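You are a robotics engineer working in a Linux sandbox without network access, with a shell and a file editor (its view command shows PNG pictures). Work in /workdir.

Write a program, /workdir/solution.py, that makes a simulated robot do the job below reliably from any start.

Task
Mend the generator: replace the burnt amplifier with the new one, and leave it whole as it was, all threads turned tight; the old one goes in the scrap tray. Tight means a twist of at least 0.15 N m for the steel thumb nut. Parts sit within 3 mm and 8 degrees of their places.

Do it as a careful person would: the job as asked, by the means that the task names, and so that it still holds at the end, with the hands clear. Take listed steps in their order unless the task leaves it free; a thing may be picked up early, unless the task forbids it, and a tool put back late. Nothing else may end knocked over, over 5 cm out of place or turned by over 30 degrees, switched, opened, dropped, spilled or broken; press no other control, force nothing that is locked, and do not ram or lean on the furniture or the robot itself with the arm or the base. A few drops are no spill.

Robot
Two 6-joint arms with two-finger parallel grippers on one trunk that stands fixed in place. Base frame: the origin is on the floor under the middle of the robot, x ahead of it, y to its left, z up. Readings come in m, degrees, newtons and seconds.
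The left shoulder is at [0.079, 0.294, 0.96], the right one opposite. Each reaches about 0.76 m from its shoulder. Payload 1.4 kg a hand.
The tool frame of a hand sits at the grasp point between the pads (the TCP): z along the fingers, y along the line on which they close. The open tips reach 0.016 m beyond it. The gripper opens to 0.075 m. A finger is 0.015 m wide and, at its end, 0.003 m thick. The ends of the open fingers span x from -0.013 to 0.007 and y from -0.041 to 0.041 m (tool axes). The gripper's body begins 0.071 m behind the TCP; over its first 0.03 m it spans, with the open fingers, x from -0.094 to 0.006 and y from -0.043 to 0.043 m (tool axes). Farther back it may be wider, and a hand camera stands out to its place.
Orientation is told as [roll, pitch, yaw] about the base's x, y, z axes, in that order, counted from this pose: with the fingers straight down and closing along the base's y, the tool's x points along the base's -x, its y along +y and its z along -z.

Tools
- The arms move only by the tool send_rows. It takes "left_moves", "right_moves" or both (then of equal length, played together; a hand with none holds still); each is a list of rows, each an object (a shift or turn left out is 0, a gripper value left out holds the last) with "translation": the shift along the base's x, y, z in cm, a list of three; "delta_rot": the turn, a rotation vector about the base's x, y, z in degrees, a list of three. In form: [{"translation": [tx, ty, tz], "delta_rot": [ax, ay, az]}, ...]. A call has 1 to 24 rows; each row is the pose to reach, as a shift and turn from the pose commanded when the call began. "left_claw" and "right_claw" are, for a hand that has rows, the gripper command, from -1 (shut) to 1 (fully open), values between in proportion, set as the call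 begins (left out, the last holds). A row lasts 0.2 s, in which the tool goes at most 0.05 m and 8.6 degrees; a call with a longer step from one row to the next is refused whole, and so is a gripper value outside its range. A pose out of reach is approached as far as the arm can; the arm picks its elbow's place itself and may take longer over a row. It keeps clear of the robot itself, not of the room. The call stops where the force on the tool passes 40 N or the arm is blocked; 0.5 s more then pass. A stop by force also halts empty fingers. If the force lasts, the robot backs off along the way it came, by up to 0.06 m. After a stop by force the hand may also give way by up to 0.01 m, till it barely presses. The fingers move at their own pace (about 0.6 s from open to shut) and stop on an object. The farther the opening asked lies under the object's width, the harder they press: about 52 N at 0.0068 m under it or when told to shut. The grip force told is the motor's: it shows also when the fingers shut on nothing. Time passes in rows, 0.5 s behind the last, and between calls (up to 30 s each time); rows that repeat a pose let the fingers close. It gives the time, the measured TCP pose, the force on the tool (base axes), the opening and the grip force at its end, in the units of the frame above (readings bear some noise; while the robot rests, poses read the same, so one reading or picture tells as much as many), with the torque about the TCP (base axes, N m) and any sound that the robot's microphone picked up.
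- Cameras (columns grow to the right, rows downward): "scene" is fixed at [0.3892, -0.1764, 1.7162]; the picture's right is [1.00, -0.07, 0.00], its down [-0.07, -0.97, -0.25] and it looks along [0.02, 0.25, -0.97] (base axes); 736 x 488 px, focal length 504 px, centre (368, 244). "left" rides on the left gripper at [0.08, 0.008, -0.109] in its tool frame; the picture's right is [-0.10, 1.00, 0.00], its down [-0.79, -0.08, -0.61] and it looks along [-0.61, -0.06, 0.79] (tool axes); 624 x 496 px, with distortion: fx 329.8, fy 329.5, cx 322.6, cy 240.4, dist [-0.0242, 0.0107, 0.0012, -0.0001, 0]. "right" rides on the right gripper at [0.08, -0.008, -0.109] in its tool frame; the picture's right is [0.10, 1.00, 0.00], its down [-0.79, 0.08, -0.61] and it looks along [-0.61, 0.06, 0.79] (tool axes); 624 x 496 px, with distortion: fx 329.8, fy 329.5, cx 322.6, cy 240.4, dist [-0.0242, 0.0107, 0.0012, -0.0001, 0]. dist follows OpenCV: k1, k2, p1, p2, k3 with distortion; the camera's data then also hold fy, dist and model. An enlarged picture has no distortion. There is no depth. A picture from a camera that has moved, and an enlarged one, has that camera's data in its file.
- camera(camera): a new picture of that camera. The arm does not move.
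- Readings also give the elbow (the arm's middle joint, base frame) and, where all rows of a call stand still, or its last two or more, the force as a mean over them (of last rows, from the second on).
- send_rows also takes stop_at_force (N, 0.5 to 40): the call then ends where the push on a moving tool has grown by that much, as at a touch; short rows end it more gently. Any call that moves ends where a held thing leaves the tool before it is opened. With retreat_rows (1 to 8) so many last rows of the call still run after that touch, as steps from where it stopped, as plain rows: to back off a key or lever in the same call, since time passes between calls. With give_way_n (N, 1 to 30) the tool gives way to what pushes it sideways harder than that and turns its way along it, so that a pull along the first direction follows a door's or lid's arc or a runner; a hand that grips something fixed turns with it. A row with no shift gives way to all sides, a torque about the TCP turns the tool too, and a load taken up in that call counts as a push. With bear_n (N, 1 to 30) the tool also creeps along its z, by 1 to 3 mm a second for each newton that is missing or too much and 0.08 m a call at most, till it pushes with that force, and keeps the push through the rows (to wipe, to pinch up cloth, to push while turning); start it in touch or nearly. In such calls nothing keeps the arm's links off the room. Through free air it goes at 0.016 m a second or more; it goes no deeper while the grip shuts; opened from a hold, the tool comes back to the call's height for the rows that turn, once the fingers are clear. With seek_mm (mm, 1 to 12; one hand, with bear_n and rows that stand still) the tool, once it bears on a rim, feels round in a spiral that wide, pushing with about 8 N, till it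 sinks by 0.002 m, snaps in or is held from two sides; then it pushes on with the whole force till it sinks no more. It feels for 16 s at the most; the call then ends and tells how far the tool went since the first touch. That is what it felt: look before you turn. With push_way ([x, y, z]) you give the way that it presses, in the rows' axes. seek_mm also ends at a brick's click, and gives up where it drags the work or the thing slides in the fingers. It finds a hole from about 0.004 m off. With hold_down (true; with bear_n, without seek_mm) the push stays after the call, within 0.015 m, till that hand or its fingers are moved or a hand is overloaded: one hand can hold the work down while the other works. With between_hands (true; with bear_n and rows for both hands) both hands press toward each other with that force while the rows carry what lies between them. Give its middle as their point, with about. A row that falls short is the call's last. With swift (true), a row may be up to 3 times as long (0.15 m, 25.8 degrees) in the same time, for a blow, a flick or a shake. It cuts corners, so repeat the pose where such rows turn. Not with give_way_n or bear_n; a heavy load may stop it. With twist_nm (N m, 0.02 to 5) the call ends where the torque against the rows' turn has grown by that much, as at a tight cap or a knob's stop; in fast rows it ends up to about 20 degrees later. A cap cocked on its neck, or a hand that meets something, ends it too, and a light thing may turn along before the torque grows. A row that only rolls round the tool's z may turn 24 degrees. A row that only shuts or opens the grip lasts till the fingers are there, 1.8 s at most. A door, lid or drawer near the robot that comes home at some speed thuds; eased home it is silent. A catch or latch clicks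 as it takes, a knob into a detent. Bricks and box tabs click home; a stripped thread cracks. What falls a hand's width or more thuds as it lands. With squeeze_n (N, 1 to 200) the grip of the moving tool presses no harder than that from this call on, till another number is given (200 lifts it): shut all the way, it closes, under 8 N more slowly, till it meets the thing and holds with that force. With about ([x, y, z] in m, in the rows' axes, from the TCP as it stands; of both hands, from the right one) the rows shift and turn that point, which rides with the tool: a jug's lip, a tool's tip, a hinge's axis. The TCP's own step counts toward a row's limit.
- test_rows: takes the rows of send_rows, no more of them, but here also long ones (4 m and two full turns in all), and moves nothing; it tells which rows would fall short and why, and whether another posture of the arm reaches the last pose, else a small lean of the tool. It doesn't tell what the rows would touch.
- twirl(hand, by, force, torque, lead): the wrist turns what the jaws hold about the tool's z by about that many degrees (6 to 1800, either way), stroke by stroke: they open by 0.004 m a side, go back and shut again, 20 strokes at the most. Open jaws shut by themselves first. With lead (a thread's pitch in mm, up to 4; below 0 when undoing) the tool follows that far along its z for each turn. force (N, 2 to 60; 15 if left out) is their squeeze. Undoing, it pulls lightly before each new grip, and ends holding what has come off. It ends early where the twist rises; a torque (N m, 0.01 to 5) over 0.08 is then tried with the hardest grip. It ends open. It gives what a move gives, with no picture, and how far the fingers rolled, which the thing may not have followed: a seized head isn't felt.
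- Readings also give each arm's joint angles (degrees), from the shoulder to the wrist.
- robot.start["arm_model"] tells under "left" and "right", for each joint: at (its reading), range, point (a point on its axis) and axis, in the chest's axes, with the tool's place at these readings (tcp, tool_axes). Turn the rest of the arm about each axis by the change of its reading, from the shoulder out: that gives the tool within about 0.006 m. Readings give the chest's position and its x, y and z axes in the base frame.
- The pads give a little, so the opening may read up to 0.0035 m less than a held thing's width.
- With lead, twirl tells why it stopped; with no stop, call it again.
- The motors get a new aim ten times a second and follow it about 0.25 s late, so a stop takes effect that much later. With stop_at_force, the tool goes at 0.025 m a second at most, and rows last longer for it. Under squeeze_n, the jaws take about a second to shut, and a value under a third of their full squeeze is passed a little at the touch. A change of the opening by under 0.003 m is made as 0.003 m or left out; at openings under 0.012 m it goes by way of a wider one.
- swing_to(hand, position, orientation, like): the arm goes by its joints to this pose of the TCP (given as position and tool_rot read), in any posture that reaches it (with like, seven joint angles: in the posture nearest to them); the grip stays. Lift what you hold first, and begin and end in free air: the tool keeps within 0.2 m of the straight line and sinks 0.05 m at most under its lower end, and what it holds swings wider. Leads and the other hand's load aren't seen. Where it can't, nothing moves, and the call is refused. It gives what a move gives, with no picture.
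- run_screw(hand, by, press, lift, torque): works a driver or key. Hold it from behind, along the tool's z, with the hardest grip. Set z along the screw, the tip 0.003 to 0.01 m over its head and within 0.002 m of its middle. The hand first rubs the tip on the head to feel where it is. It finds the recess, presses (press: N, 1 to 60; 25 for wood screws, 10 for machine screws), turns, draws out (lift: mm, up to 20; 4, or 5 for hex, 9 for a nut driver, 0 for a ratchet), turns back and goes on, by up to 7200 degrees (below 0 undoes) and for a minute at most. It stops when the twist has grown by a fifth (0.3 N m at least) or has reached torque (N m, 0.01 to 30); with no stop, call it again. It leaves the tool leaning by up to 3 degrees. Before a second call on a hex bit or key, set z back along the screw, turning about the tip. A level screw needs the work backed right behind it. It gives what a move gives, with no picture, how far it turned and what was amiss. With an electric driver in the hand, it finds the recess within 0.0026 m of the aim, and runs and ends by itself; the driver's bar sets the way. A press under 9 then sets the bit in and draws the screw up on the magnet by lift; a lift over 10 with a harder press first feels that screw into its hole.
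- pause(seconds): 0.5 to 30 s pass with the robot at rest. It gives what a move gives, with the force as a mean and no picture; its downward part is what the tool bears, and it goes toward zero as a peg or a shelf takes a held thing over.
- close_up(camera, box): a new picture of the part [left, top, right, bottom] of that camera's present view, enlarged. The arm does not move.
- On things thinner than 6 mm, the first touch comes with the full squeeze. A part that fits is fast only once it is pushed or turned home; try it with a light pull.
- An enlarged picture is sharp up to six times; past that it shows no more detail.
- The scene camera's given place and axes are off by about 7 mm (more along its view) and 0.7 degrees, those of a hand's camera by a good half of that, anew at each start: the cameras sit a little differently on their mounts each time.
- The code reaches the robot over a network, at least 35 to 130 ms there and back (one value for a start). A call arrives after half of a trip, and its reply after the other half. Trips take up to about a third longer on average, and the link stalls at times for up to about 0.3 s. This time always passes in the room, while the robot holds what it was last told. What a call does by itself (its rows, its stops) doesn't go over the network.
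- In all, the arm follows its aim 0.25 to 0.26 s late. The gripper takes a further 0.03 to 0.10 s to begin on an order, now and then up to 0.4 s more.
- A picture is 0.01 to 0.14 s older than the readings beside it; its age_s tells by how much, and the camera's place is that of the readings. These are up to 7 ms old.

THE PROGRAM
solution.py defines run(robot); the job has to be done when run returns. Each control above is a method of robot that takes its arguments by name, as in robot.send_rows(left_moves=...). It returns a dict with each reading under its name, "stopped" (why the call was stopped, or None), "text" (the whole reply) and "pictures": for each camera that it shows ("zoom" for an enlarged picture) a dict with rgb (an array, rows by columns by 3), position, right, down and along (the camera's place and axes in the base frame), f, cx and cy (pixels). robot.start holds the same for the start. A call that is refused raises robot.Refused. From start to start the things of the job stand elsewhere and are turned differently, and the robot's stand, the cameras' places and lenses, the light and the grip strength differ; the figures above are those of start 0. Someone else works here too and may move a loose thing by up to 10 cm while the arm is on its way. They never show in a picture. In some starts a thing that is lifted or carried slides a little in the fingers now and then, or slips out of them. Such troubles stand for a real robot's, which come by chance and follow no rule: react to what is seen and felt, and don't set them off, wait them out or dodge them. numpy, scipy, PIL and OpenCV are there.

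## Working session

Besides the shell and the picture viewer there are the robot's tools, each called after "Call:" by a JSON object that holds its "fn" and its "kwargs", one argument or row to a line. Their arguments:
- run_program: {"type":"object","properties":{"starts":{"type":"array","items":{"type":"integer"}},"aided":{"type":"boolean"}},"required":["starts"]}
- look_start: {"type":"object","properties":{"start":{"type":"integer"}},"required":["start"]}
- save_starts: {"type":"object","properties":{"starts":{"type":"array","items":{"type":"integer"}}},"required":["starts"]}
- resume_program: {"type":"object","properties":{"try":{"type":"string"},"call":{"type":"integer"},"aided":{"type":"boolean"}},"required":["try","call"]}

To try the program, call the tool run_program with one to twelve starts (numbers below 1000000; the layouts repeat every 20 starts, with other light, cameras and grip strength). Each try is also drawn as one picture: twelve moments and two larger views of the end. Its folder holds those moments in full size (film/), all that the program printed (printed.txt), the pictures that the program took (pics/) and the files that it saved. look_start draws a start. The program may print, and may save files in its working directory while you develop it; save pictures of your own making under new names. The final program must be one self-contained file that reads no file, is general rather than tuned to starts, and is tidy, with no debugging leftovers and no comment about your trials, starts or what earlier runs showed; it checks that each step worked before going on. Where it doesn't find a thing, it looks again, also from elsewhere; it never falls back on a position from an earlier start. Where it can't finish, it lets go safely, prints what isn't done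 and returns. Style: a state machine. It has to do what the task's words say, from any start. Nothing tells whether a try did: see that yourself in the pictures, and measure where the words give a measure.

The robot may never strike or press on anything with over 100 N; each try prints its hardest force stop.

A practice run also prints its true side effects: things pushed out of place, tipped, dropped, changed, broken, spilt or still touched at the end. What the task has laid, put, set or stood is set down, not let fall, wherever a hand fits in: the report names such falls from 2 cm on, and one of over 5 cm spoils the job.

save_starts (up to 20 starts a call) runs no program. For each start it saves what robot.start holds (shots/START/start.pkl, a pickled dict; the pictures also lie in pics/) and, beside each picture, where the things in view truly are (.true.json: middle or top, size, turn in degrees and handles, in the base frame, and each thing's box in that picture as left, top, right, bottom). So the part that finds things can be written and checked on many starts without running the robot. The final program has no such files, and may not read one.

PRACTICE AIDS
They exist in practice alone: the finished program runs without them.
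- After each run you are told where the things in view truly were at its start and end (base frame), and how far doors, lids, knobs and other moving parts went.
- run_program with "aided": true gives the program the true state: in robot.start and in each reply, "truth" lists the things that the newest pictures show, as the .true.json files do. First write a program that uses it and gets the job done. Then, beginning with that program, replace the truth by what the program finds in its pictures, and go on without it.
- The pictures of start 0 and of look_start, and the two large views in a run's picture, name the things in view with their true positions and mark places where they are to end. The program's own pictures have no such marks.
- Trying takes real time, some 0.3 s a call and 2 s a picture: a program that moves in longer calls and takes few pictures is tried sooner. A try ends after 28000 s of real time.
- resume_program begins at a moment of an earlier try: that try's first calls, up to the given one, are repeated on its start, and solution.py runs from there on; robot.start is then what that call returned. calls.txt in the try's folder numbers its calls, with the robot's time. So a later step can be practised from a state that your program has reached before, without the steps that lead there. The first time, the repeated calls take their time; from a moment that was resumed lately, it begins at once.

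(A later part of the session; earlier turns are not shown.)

View /workdir/view/m.png

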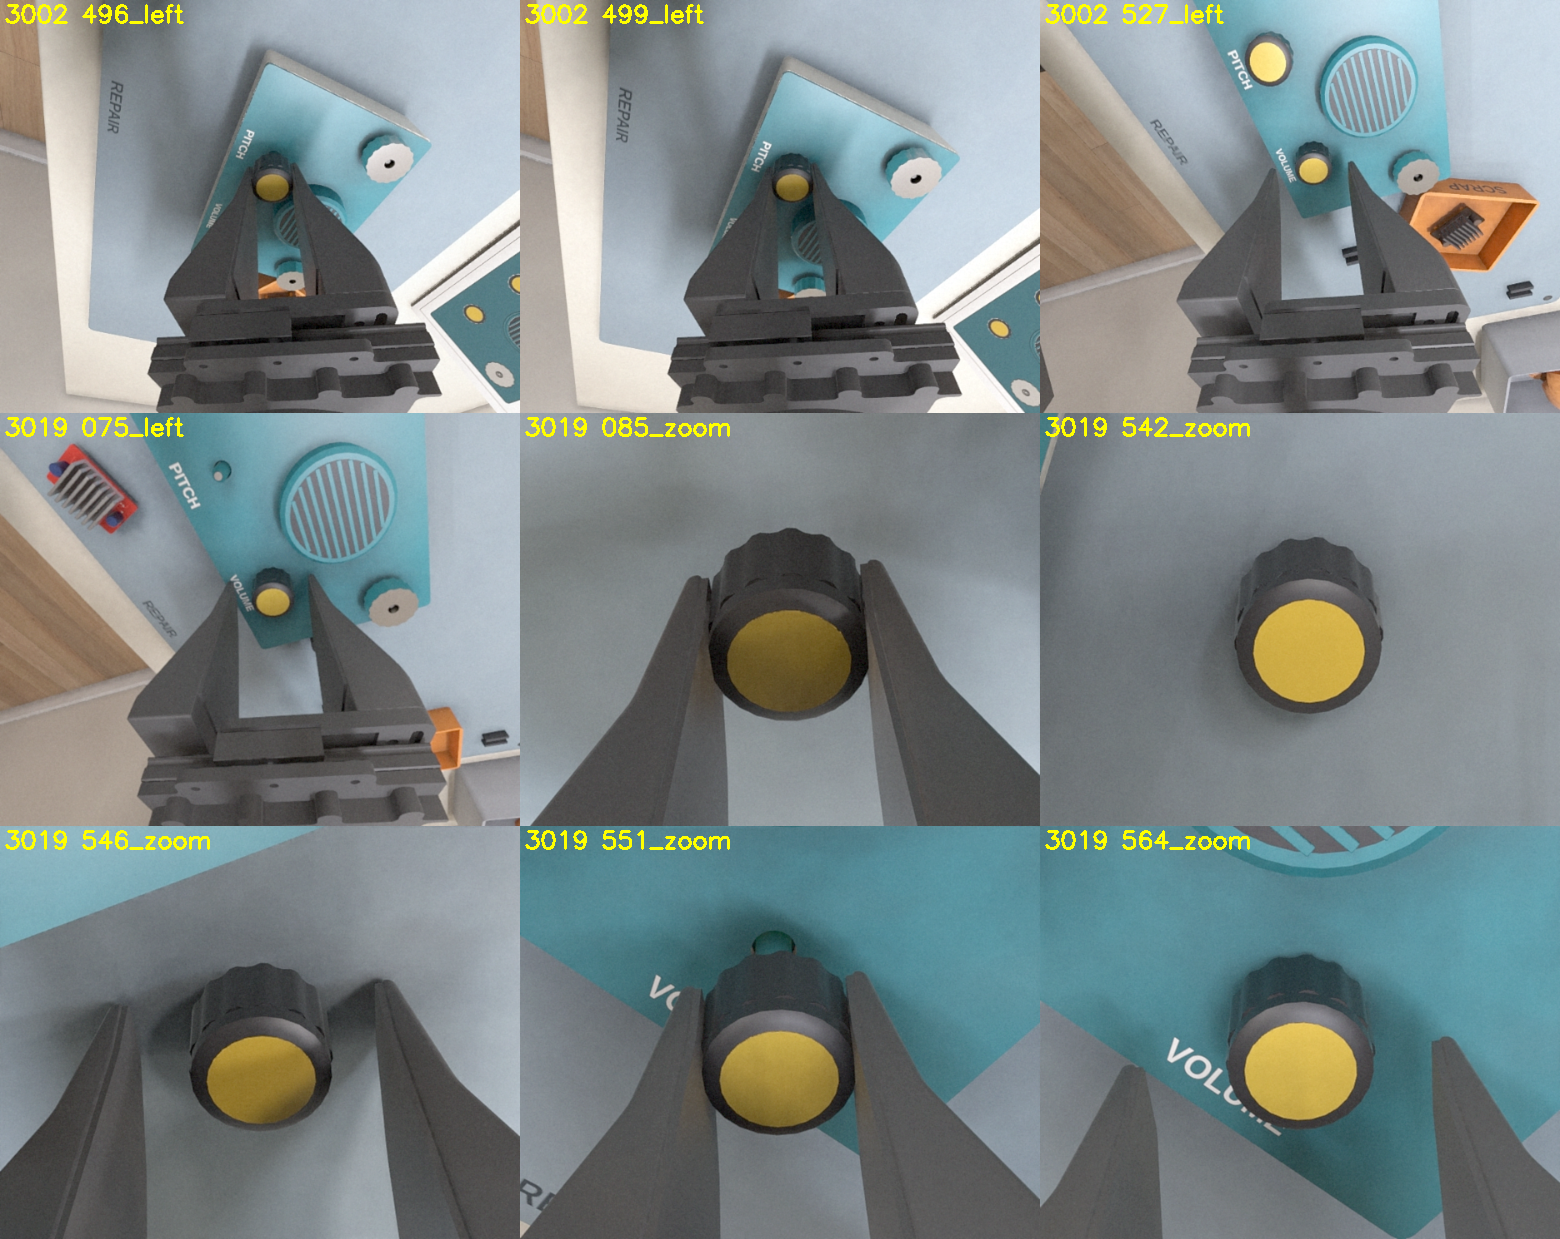

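Call:
{"fn": "run_program", "kwargs": {
  "starts": [40122,51243,62364,73486,84508,95629,106750,117871,128992,139014,150135,161258]
}}

```text
start 40122: the program ran to its end; ended at 1073 s after 538 calls; force stops 0; side effects: none; picture: runs/065_start40122/film.png
truly, at the start (base frame, m): generator cover middle [0.336, 0.088, 0.79], turned -45.0 degrees; amplifier middle [0.431, -0.111, 0.756], turned 12.0 degrees; steel thumb nut middle [0.315, 0.149, 0.792], turned -45.0 degrees; steel thumb nut middle [0.397, 0.067, 0.792], turned -45.0 degrees; ribbed knob middle [0.295, 0.09, 0.794], turned -45.0 degrees; ribbed knob middle [0.337, 0.047, 0.794], turned -45.0 degrees; scrap tray top [0.488, 0.024, 0.75], turned 19.0 degrees; generator case middle [0.336, 0.088, 0.771], turned -45.0 degrees; repair work board middle [0.35, 0.103, 0.747], turned -45.0 degrees; generator leaflet middle [0.487, 0.379, 0.873], turned -43.0 degrees; scrap tray middle [0.488, 0.024, 0.758], turned -161.0 degrees
truly, at the end (base frame, m): generator cover middle [0.338, 0.089, 0.79], turned -45.0 degrees; steel thumb nut middle [0.316, 0.15, 0.792], turned 30.0 degrees; steel thumb nut middle [0.398, 0.068, 0.792], turned 153.0 degrees; ribbed knob middle [0.296, 0.091, 0.794], turned -47.0 degrees; ribbed knob middle [0.338, 0.048, 0.794], turned -45.0 degrees; burnt amplifier middle [0.478, 0.019, 0.76], turned 79.0 degrees; scrap tray top [0.488, 0.024, 0.75], turned 19.0 degrees; folded club t-shirt middle [0.161, 0.567, 0.771], turned -44.0 degrees; folded club t-shirt middle [0.164, 0.576, 0.75], turned -46.0 degrees; generator leaflet middle [0.487, 0.379, 0.873], turned -43.0 degrees; generator case middle [0.337, 0.089, 0.771], turned -45.0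 degrees; repair work board middle [0.35, 0.103, 0.747], turned -45.0 degrees
The generator is mended.

start 51243: the program ran to its end; ended at 1186 s after 570 calls; force stops 0; side effects: none; picture: runs/065_start51243/film.png
truly, at the start (base frame, m): generator cover middle [0.477, 0.159, 0.79], turned -45.0 degrees; amplifier middle [0.472, 0.028, 0.756], turned 95.0 degrees; steel thumb nut middle [0.456, 0.22, 0.792], turned -45.0 degrees; steel thumb nut middle [0.538, 0.138, 0.792], turned -45.0 degrees; ribbed knob middle [0.436, 0.161, 0.794], turned -45.0 degrees; ribbed knob middle [0.479, 0.118, 0.794], turned -45.0 degrees; scrap tray top [0.686, 0.007, 0.75], turned 135.0 degrees; generator case middle [0.477, 0.159, 0.771], turned -45.0 degrees; repair work board middle [0.491, 0.173, 0.747], turned -45.0 degrees; folded club t-shirt middle [0.302, 0.638, 0.771], turned -44.0 degrees; generator leaflet middle [0.704, 0.376, 0.873], turned -40.0 degrees; folded club t-shirt middle [0.305, 0.647, 0.75], turned -46.0 degrees
truly, at the end (base frame, m): generator cover middle [0.48, 0.161, 0.79], turned -46.0 degrees; steel thumb nut middle [0.46, 0.223, 0.792], turned -31.0 degrees; steel thumb nut middle [0.54, 0.139, 0.792], turned -138.0 degrees; ribbed knob middle [0.439, 0.164, 0.794], turned -47.0 degrees; ribbed knob middle [0.48, 0.12, 0.794], turned -46.0 degrees; burnt amplifier middle [0.681, 0.016, 0.76], turned -44.0 degrees; scrap tray top [0.686, 0.007, 0.75], turned 135.0 degrees; folded club t-shirt middle [0.302, 0.638, 0.771], turned -44.0 degrees; folded club t-shirt middle [0.305, 0.647, 0.75], turned -46.0 degrees; generator case middle [0.48, 0.161, 0.771], turned -46.0 degrees; repair work board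 middle [0.491, 0.173, 0.747], turned -45.0 degrees
The generator is mended.

start 62364: the program ran to its end; ended at 1062 s after 514 calls; force stops 0; side effects: none; picture: runs/065_start62364/film.png
truly, at the start (base frame, m): generator cover middle [0.477, 0.159, 0.79], turned -45.0 degrees; amplifier middle [0.482, 0.032, 0.756], turned 95.0 degrees; steel thumb nut middle [0.456, 0.22, 0.792], turned -45.0 degrees; steel thumb nut middle [0.538, 0.138, 0.792], turned -45.0 degrees; ribbed knob middle [0.436, 0.161, 0.794], turned -45.0 degrees; ribbed knob middle [0.479, 0.118, 0.794], turned -45.0 degrees; scrap tray top [0.611, 0.1, 0.75], turned -137.0 degrees; generator case middle [0.477, 0.159, 0.771], turned -45.0 degrees; repair work board middle [0.491, 0.173, 0.747], turned -45.0 degrees; folded club t-shirt middle [0.302, 0.638, 0.771], turned -44.0 degrees; folded club t-shirt middle [0.305, 0.647, 0.75], turned -46.0 degrees; scrap tray middle [0.611, 0.1, 0.758], turned 43.0 degrees
truly, at the end (base frame, m): generator cover middle [0.487, 0.166, 0.79], turned -45.0 degrees; steel thumb nut middle [0.465, 0.227, 0.792], turned 18.0 degrees; steel thumb nut middle [0.547, 0.144, 0.792], turned -41.0 degrees; ribbed knob middle [0.445, 0.167, 0.794], turned -47.0 degrees; ribbed knob middle [0.487, 0.125, 0.794], turned -45.0 degrees; burnt amplifier middle [0.605, 0.102, 0.76], turned -17.0 degrees; scrap tray top [0.611, 0.1, 0.75], turned -137.0 degrees; folded club t-shirt middle [0.302, 0.638, 0.771], turned -44.0 degrees; folded club t-shirt middle [0.305, 0.647, 0.75], turned -46.0 degrees
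Trouble in 'put the cover on': the cover has been moved.
The generator is mended.

start 73486: the program ran to its end; ended at 1093 s after 525 calls; force stops 0; side effects: none; picture: runs/065_start73486/film.png
truly, at the start (base frame, m): generator cover middle [0.477, 0.018, 0.79], turned -45.0 degrees; amplifier middle [0.474, -0.141, 0.756], turned -130.0 degrees; steel thumb nut middle [0.456, 0.078, 0.792], turned -45.0 degrees; steel thumb nut middle [0.538, -0.004, 0.792], turned -45.0 degrees; ribbed knob middle [0.436, 0.019, 0.794], turned -45.0 degrees; ribbed knob middle [0.479, -0.023, 0.794], turned -45.0 degrees; scrap tray top [0.615, -0.181, 0.75], turned -94.0 degrees; generator case middle [0.477, 0.018, 0.771], turned -45.0 degrees; repair work board middle [0.491, 0.032, 0.747], turned -45.0 degrees; generator leaflet middle [0.614, 0.296, 0.873], turned -44.0 degrees; scrap tray middle [0.615, -0.181, 0.758], turned 86.0 degrees; folded club t-shirt middle [0.302, 0.496, 0.771], turned -44.0 degrees; folded club t-shirt middle [0.305, 0.506, 0.75], turned -46.0 degrees
truly, at the end (base frame, m): generator cover middle [0.485, 0.024, 0.79], turned -44.0 degrees; steel thumb nut middle [0.462, 0.085, 0.792], turned 9.0 degrees; steel thumb nut middle [0.546, 0.004, 0.792], turned -87.0 degrees; ribbed knob middle [0.444, 0.025, 0.794], turned -44.0 degrees; ribbed knob middle [0.487, -0.017, 0.794], turned -44.0 degrees; burnt amplifier middle [0.607, -0.183, 0.76], turned -153.0 degrees; scrap tray top [0.615, -0.181, 0.75], turned -94.0 degrees; folded club t-shirt middle [0.302, 0.496, 0.771], turned -44.0 degrees; folded club t-shirt middle [0.305, 0.506, 0.75], turned -46.0 degrees
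The generator is mended.

start 84508: the program ran to its end; ended at 1135 s after 561 calls; force stops 0; side effects: none; picture: runs/065_start84508/film.png
truly, at the start (base frame, m): generator cover middle [0.442, 0.194, 0.79], turned -45.0 degrees; amplifier middle [0.533, -0.035, 0.756], turned 170.0 degrees; steel thumb nut middle [0.421, 0.255, 0.792], turned -45.0 degrees; steel thumb nut middle [0.503, 0.173, 0.792], turned -45.0 degrees; ribbed knob middle [0.401, 0.196, 0.794], turned -45.0 degrees; ribbed knob middle [0.443, 0.153, 0.794], turned -45.0 degrees; scrap tray top [0.603, 0.053, 0.75], turned -13.0 degrees; generator case middle [0.442, 0.194, 0.771], turned -45.0 degrees; repair work board middle [0.456, 0.209, 0.747], turned -45.0 degrees; generator leaflet middle [0.632, 0.443, 0.873], turned -47.0 degrees; scrap tray middle [0.603, 0.053, 0.758], turned 167.0 degrees; folded club t-shirt middle [0.267, 0.673, 0.771], turned -44.0 degrees; folded club t-shirt middle [0.27, 0.682, 0.75], turned -46.0 degrees
truly, at the end (base frame, m): generator cover middle [0.449, 0.197, 0.79], turned -45.0 degrees; steel thumb nut middle [0.428, 0.258, 0.792], turned -10.0 degrees; steel thumb nut middle [0.511, 0.176, 0.792], turned -68.0 degrees; ribbed knob middle [0.409, 0.198, 0.794], turned -45.0 degrees; ribbed knob middle [0.451, 0.156, 0.794], turned -45.0 degrees; burnt amplifier middle [0.584, 0.058, 0.76], turned -12.0 degrees; scrap tray top [0.603, 0.053, 0.75], turned -13.0 degrees; folded club t-shirt middle [0.267, 0.673, 0.771], turned -44.0 degrees; folded club t-shirt middle [0.27, 0.682, 0.75], turned -46.0 degrees; generator case middle [0.45, 0.197, 0.771], turned -45.0 degrees; repair work board middle [0.456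, 0.209, 0.747], turned -45.0 degrees; generator leaflet middle [0.632, 0.443, 0.873], turned -47.0 degrees
The generator is mended.

start 95629: the program ran to its end; ended at 1043 s after 512 calls; force stops 0; side effects: none; picture: runs/065_start95629/film.png
truly, at the start (base frame, m): generator cover middle [0.371, 0.053, 0.79], turned -45.0 degrees; amplifier middle [0.526, 0.048, 0.756], turned 97.0 degrees; steel thumb nut middle [0.35, 0.114, 0.792], turned -45.0 degrees; steel thumb nut middle [0.432, 0.032, 0.792], turned -45.0 degrees; ribbed knob middle [0.33, 0.054, 0.794], turned -45.0 degrees; ribbed knob middle [0.373, 0.012, 0.794], turned -45.0 degrees; scrap tray top [0.44, -0.181, 0.75], turned 19.0 degrees; scrap tray middle [0.44, -0.181, 0.758], turned -161.0 degrees; generator case middle [0.371, 0.053, 0.771], turned -45.0 degrees; repair work board middle [0.385, 0.067, 0.747], turned -45.0 degrees; generator leaflet middle [0.602, 0.287, 0.873], turned -44.0 degrees
truly, at the end (base frame, m): generator cover middle [0.371, 0.053, 0.79], turned -46.0 degrees; steel thumb nut middle [0.35, 0.114, 0.792], turned 13.0 degrees; steel thumb nut middle [0.431, 0.031, 0.792], turned -53.0 degrees; ribbed knob middle [0.33, 0.055, 0.794], turned -45.0 degrees; ribbed knob middle [0.372, 0.012, 0.794], turned -47.0 degrees; burnt amplifier middle [0.437, -0.183, 0.76], turned 140.0 degrees; scrap tray top [0.44, -0.181, 0.75], turned 19.0 degrees; folded club t-shirt middle [0.196, 0.532, 0.771], turned -44.0 degrees; folded club t-shirt middle [0.199, 0.541, 0.75], turned -46.0 degrees; scrap tray middle [0.44, -0.181, 0.758], turned -161.0 degrees; generator leaflet middle [0.602, 0.287, 0.873], turned -44.0 degrees
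Trouble in 'turn the nuts on tight': the right nut is not at home.
The generator is mended.

start 106750: the program ran to its end; ended at 1202 s after 562 calls; force stops 0; side effects: none; picture: runs/065_start106750/film.png
truly, at the start (base frame, m): generator cover middle [0.407, 0.018, 0.79], turned -45.0 degrees; amplifier middle [0.537, 0.067, 0.756], turned 171.0 degrees; steel thumb nut middle [0.385, 0.078, 0.792], turned -45.0 degrees; steel thumb nut middle [0.467, -0.004, 0.792], turned -45.0 degrees; ribbed knob middle [0.366, 0.019, 0.794], turned -45.0 degrees; ribbed knob middle [0.408, -0.023, 0.794], turned -45.0 degrees; scrap tray top [0.615, -0.134, 0.75], turned 135.0 degrees; generator case middle [0.407, 0.018, 0.771], turned -45.0 degrees; repair work board middle [0.421, 0.032, 0.747], turned -45.0 degrees; scrap tray middle [0.615, -0.134, 0.758], turned -45.0 degrees; generator leaflet middle [0.677, 0.208, 0.873], turned -45.0 degrees; folded club t-shirt middle [0.232, 0.496, 0.771], turned -44.0 degrees; folded club t-shirt middle [0.235, 0.506, 0.75], turned -46.0 degrees
truly, at the end (base frame, m): generator cover middle [0.408, 0.022, 0.79], turned -45.0 degrees; steel thumb nut middle [0.387, 0.083, 0.792], turned -16.0 degrees; steel thumb nut middle [0.469, 0.001, 0.792], turned -4.0 degrees; ribbed knob middle [0.367, 0.023, 0.794], turned -45.0 degrees; ribbed knob middle [0.41, -0.019, 0.794], turned -45.0 degrees; burnt amplifier middle [0.604, -0.138, 0.76], turned -165.0 degrees; scrap tray top [0.615, -0.134, 0.75], turned 135.0 degrees; folded club t-shirt middle [0.232, 0.496, 0.771], turned -44.0 degrees; folded club t-shirt middle [0.235, 0.506, 0.75], turned -46.0 degrees
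Trouble in 'lift off the cover': the left arm stopped: stopped in row 17 (left hand): the held thing left the tool; the commanded pose is now the measured one.
The generator is mended.

start 117871: the program ran to its end; ended at 1044 s after 508 calls; force stops 0; side effects: none; picture: runs/065_start117871/film.png
truly, at the start (base frame, m): generator cover middle [0.477, 0.159, 0.79], turned -45.0 degrees; amplifier middle [0.45, 0.311, 0.756], turned -22.0 degrees; steel thumb nut middle [0.456, 0.22, 0.792], turned -45.0 degrees; steel thumb nut middle [0.538, 0.138, 0.792], turned -45.0 degrees; ribbed knob middle [0.436, 0.161, 0.794], turned -45.0 degrees; ribbed knob middle [0.479, 0.118, 0.794], turned -45.0 degrees; scrap tray top [0.662, 0.045, 0.75], turned 46.0 degrees; generator case middle [0.477, 0.159, 0.771], turned -45.0 degrees; repair work board middle [0.491, 0.173, 0.747], turned -45.0 degrees
truly, at the end (base frame, m): generator cover middle [0.484, 0.169, 0.79], turned -44.0 degrees; steel thumb nut middle [0.462, 0.229, 0.792], turned 1.0 degrees; steel thumb nut middle [0.545, 0.148, 0.792], turned 43.0 degrees; ribbed knob middle [0.443, 0.17, 0.794], turned -45.0 degrees; ribbed knob middle [0.486, 0.128, 0.794], turned -42.0 degrees; burnt amplifier middle [0.651, 0.049, 0.76], turned -14.0 degrees; scrap tray top [0.662, 0.045, 0.75], turned 46.0 degrees; folded club t-shirt middle [0.302, 0.638, 0.771], turned -44.0 degrees; folded club t-shirt middle [0.305, 0.647, 0.75], turned -46.0 degrees
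The generator is mended.

start 128992: the program ran to its end; ended at 1122 s after 549 calls; force stops 0; side effects: none; picture: runs/065_start128992/film.png
truly, at the start (base frame, m): generator cover middle [0.407, 0.088, 0.79], turned -45.0 degrees; amplifier middle [0.547, 0.011, 0.756], turned -57.0 degrees; steel thumb nut middle [0.385, 0.149, 0.792], turned -45.0 degrees; steel thumb nut middle [0.467, 0.067, 0.792], turned -45.0 degrees; ribbed knob middle [0.366, 0.09, 0.794], turned -45.0 degrees; ribbed knob middle [0.408, 0.047, 0.794], turned -45.0 degrees; scrap tray top [0.566, -0.117, 0.75], turned 25.0 degrees; generator case middle [0.407, 0.088, 0.771], turned -45.0 degrees; repair work board middle [0.421, 0.103, 0.747], turned -45.0 degrees; scrap tray middle [0.566, -0.117, 0.758], turned -155.0 degrees; generator leaflet middle [0.619, 0.343, 0.873], turned -51.0 degrees
truly, at the end (base frame, m): generator cover middle [0.407, 0.088, 0.79], turned -45.0 degrees; steel thumb nut middle [0.386, 0.15, 0.792], turned 35.0 degrees; steel thumb nut middle [0.468, 0.068, 0.792], turned -51.0 degrees; ribbed knob middle [0.366, 0.091, 0.794], turned -46.0 degrees; ribbed knob middle [0.408, 0.048, 0.794], turned -45.0 degrees; burnt amplifier middle [0.563, -0.113, 0.76], turned 85.0 degrees; scrap tray top [0.566, -0.117, 0.75], turned 25.0 degrees; folded club t-shirt middle [0.232, 0.567, 0.771], turned -44.0 degrees; folded club t-shirt middle [0.235, 0.576, 0.75], turned -46.0 degrees
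The generator is mended.

start 139014: the program ran to its end; ended at 997 s after 489 calls; force stops 0; side effects: none; picture: runs/065_start139014/film.png
truly, at the start (base frame, m): generator cover middle [0.301, 0.124, 0.79], turned -45.0 degrees; amplifier middle [0.43, -0.061, 0.756], turned 115.0 degrees; steel thumb nut middle [0.279, 0.185, 0.792], turned -45.0 degrees; steel thumb nut middle [0.361, 0.103, 0.792], turned -45.0 degrees; ribbed knob middle [0.26, 0.125, 0.794], turned -45.0 degrees; ribbed knob middle [0.302, 0.083, 0.794], turned -45.0 degrees; scrap tray top [0.472, 0.087, 0.75], turned 61.0 degrees; generator case middle [0.301, 0.124, 0.771], turned -45.0 degrees; repair work board middle [0.315, 0.138, 0.747], turned -45.0 degrees; generator leaflet middle [0.553, 0.35, 0.873], turned -56.0 degrees; scrap tray middle [0.472, 0.087, 0.758], turned -119.0 degrees; folded club t-shirt middle [0.125, 0.602, 0.771], turned -44.0 degrees
truly, at the end (base frame, m): generator cover middle [0.301, 0.124, 0.79], turned -45.0 degrees; steel thumb nut middle [0.28, 0.186, 0.792], turned -49.0 degrees; steel thumb nut middle [0.362, 0.104, 0.792], turned -37.0 degrees; ribbed knob middle [0.26, 0.126, 0.794], turned -45.0 degrees; ribbed knob middle [0.303, 0.084, 0.794], turned -45.0 degrees; burnt amplifier middle [0.473, 0.088, 0.76], turned 62.0 degrees; scrap tray top [0.472, 0.087, 0.75], turned 62.0 degrees; folded club t-shirt middle [0.125, 0.602, 0.771], turned -44.0 degrees; generator leaflet middle [0.553, 0.35, 0.873], turned -56.0 degrees; generator case middle [0.301, 0.125, 0.771], turned -45.0 degrees; repair work board middle [0.315, 0.138, 0.747], turned -45.0 degrees
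Trouble in 'plug in the new amplifier': the new amplifier has been moved.
The generator is mended.

start 150135: the program ran to its end; ended at 1343 s after 605 calls; force stops 0; side effects: none; picture: runs/065_start150135/film.png
truly, at the start (base frame, m): generator cover middle [0.407, 0.088, 0.79], turned -45.0 degrees; amplifier middle [0.543, 0.113, 0.756], turned 109.0 degrees; steel thumb nut middle [0.385, 0.149, 0.792], turned -45.0 degrees; steel thumb nut middle [0.467, 0.067, 0.792], turned -45.0 degrees; ribbed knob middle [0.366, 0.09, 0.794], turned -45.0 degrees; ribbed knob middle [0.408, 0.047, 0.794], turned -45.0 degrees; scrap tray top [0.615, -0.064, 0.75], turned 135.0 degrees; generator case middle [0.407, 0.088, 0.771], turned -45.0 degrees; repair work board middle [0.421, 0.103, 0.747], turned -45.0 degrees; generator leaflet middle [0.652, 0.261, 0.873], turned -46.0 degrees; scrap tray middle [0.615, -0.064, 0.758], turned -45.0 degrees; folded club t-shirt middle [0.232, 0.567, 0.771], turned -44.0 degrees
truly, at the end (base frame, m): generator cover middle [0.412, 0.09, 0.79], turned -44.0 degrees; steel thumb nut middle [0.389, 0.151, 0.792], turned 40.0 degrees; steel thumb nut middle [0.473, 0.07, 0.792], turned -56.0 degrees; ribbed knob middle [0.371, 0.091, 0.794], turned -45.0 degrees; ribbed knob middle [0.414, 0.049, 0.794], turned -43.0 degrees; burnt amplifier middle [0.601, -0.077, 0.76], turned -134.0 degrees; scrap tray top [0.615, -0.064, 0.75], turned 135.0 degrees; folded club t-shirt middle [0.232, 0.567, 0.771], turned -44.0 degrees; folded club t-shirt middle [0.235, 0.576, 0.75], turned -46.0 degrees
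Trouble in 'bring the generator within reach': the left arm stopped: stopped in row 8 (left hand): the held thing left the tool; the commanded pose is now the measured one.
Trouble in 'lay the burnt amplifier in the scrap tray': the burnt amplifier was not where it had been.
The generator is mended.

start 161258: the program ran to its end; ended at 1026 s after 499 calls; force stops 0; side effects: none; picture: runs/065_start161258/film.png
truly, at the start (base frame, m): generator cover middle [0.407, 0.088, 0.79], turned -45.0 degrees; amplifier middle [0.506, 0.14, 0.756], turned -153.0 degrees; steel thumb nut middle [0.385, 0.149, 0.792], turned -45.0 degrees; steel thumb nut middle [0.467, 0.067, 0.792], turned -45.0 degrees; ribbed knob middle [0.366, 0.09, 0.794], turned -45.0 degrees; ribbed knob middle [0.408, 0.047, 0.794], turned -45.0 degrees; scrap tray top [0.615, -0.064, 0.75], turned 135.0 degrees; generator case middle [0.407, 0.088, 0.771], turned -45.0 degrees; repair work board middle [0.421, 0.103, 0.747], turned -45.0 degrees; generator leaflet middle [0.661, 0.303, 0.873], turned -48.0 degrees; folded club t-shirt middle [0.232, 0.567, 0.771], turned -44.0 degrees; folded club t-shirt middle [0.235, 0.576, 0.75], turned -46.0 degrees; scrap tray middle [0.615, -0.064, 0.758], turned -45.0 degrees
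truly, at the end (base frame, m): generator cover middle [0.408, 0.089, 0.79], turned -45.0 degrees; steel thumb nut middle [0.387, 0.15, 0.792], turned 10.0 degrees; steel thumb nut middle [0.468, 0.068, 0.792], turned -56.0 degrees; ribbed knob middle [0.366, 0.091, 0.794], turned -46.0 degrees; ribbed knob middle [0.409, 0.048, 0.794], turned -46.0 degrees; burnt amplifier middle [0.603, -0.067, 0.76], turned 16.0 degrees; scrap tray top [0.615, -0.064, 0.75], turned 135.0 degrees; folded club t-shirt middle [0.232, 0.567, 0.771], turned -44.0 degrees; folded club t-shirt middle [0.235, 0.576, 0.75], turned -46.0 degrees
The generator is mended.
```

```bash
cd /workdir && python3 - <<'EOF'
import cv2,numpy as np,glob
ims=[]
for run in sorted(glob.glob('runs/063_*')+glob.glob('runs/064_*')+glob.glob('runs/065_*')):
    best=None
    for f in sorted(glob.glob(run+'/pics/*_zoom.png')):
        im=cv2.resize(cv2.imread(f),(208,165),interpolation=cv2.INTER_AREA); h,s,v=cv2.split(cv2.cvtColor(im,cv2.COLOR_BGR2HSV))
        red=(((h<5)|(h>170))&(s>140)&(v>40)).mean(); green=((h>45)&(h<80)&(s>90)).mean()
        if red>.008 and green>.08: best=im
    im=np.zeros((165,208,3),np.uint8) if best is None else np.clip((best/255)**.7*255,0,255).astype(np.uint8)
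    cv2.putText(im,run.split('start')[1],(3,16),0,.55,(0,255,255),2); ims.append(im)
cv2.imwrite('view/m.png',np.vstack([np.hstack(ims[i:i+6]) for i in range(0,36,6)]))
fs=sorted(glob.glob('runs/065_start95629/pics/*_zoom.png'))[-24:-12]
ims=[]
for f in fs:
    im=cv2.resize(cv2.imread(f),(312,248),interpolation=cv2.INTER_AREA); cv2.putText(im,f[-12:-9],(3,16),0,.55,(0,255,255),2); ims.append(im)
cv2.imwrite('view/n.png',np.vstack([np.hstack(ims[i:i+4]) for i in range(0,12,4)]))
EOF
cmp solution.py runs/065_start95629/solution.py && cat src/[a-z]_*.py | cmp - solution.py && echo same; grep -c "held thing left" runs/06[345]_*/printed.txt | grep -v ':0'
```

```text
same
runs/063_start2013/printed.txt:1
runs/063_start2018/printed.txt:1
runs/063_start2019/printed.txt:1
runs/064_start3007/printed.txt:1
runs/065_start106750/printed.txt:1
runs/065_start150135/printed.txt:1
```

View /workdir/view/m.png

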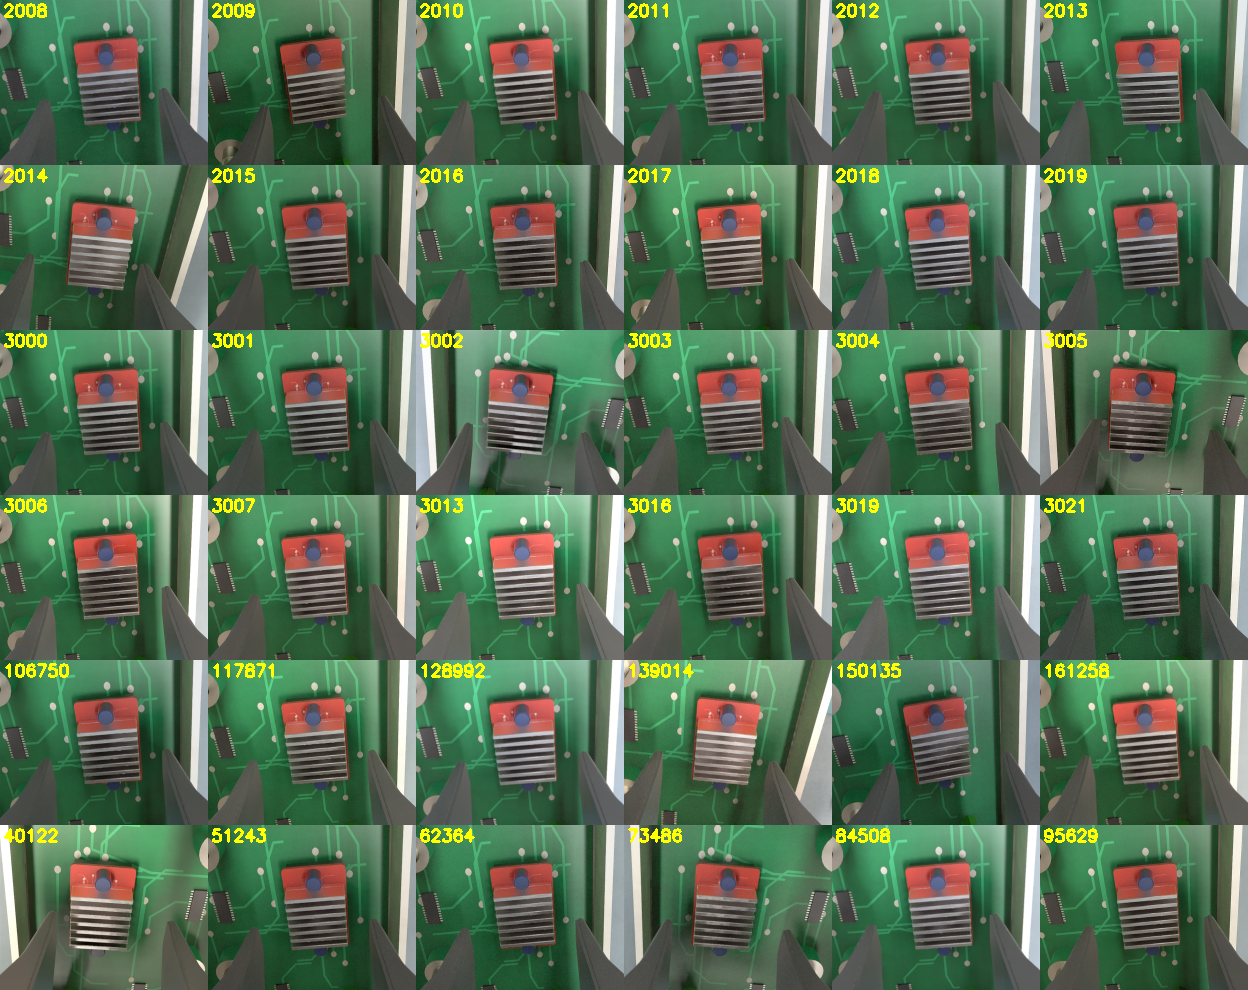

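View /workdir/view/n.png

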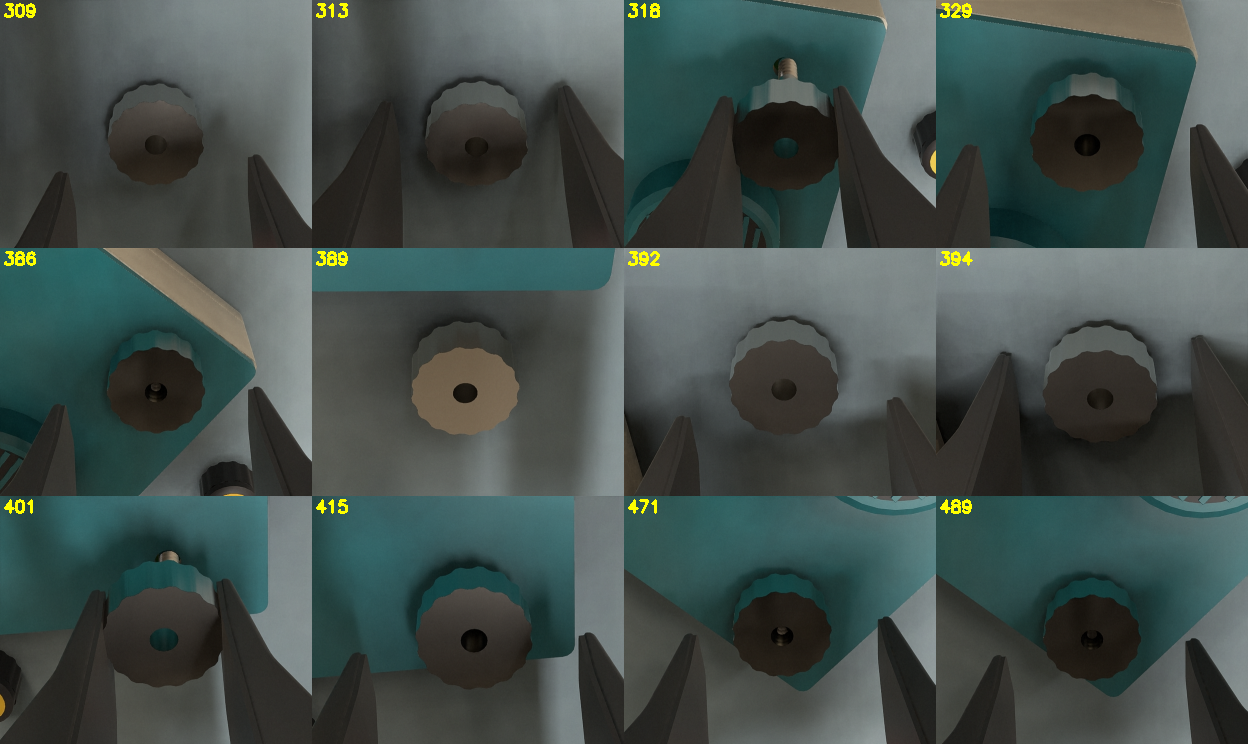

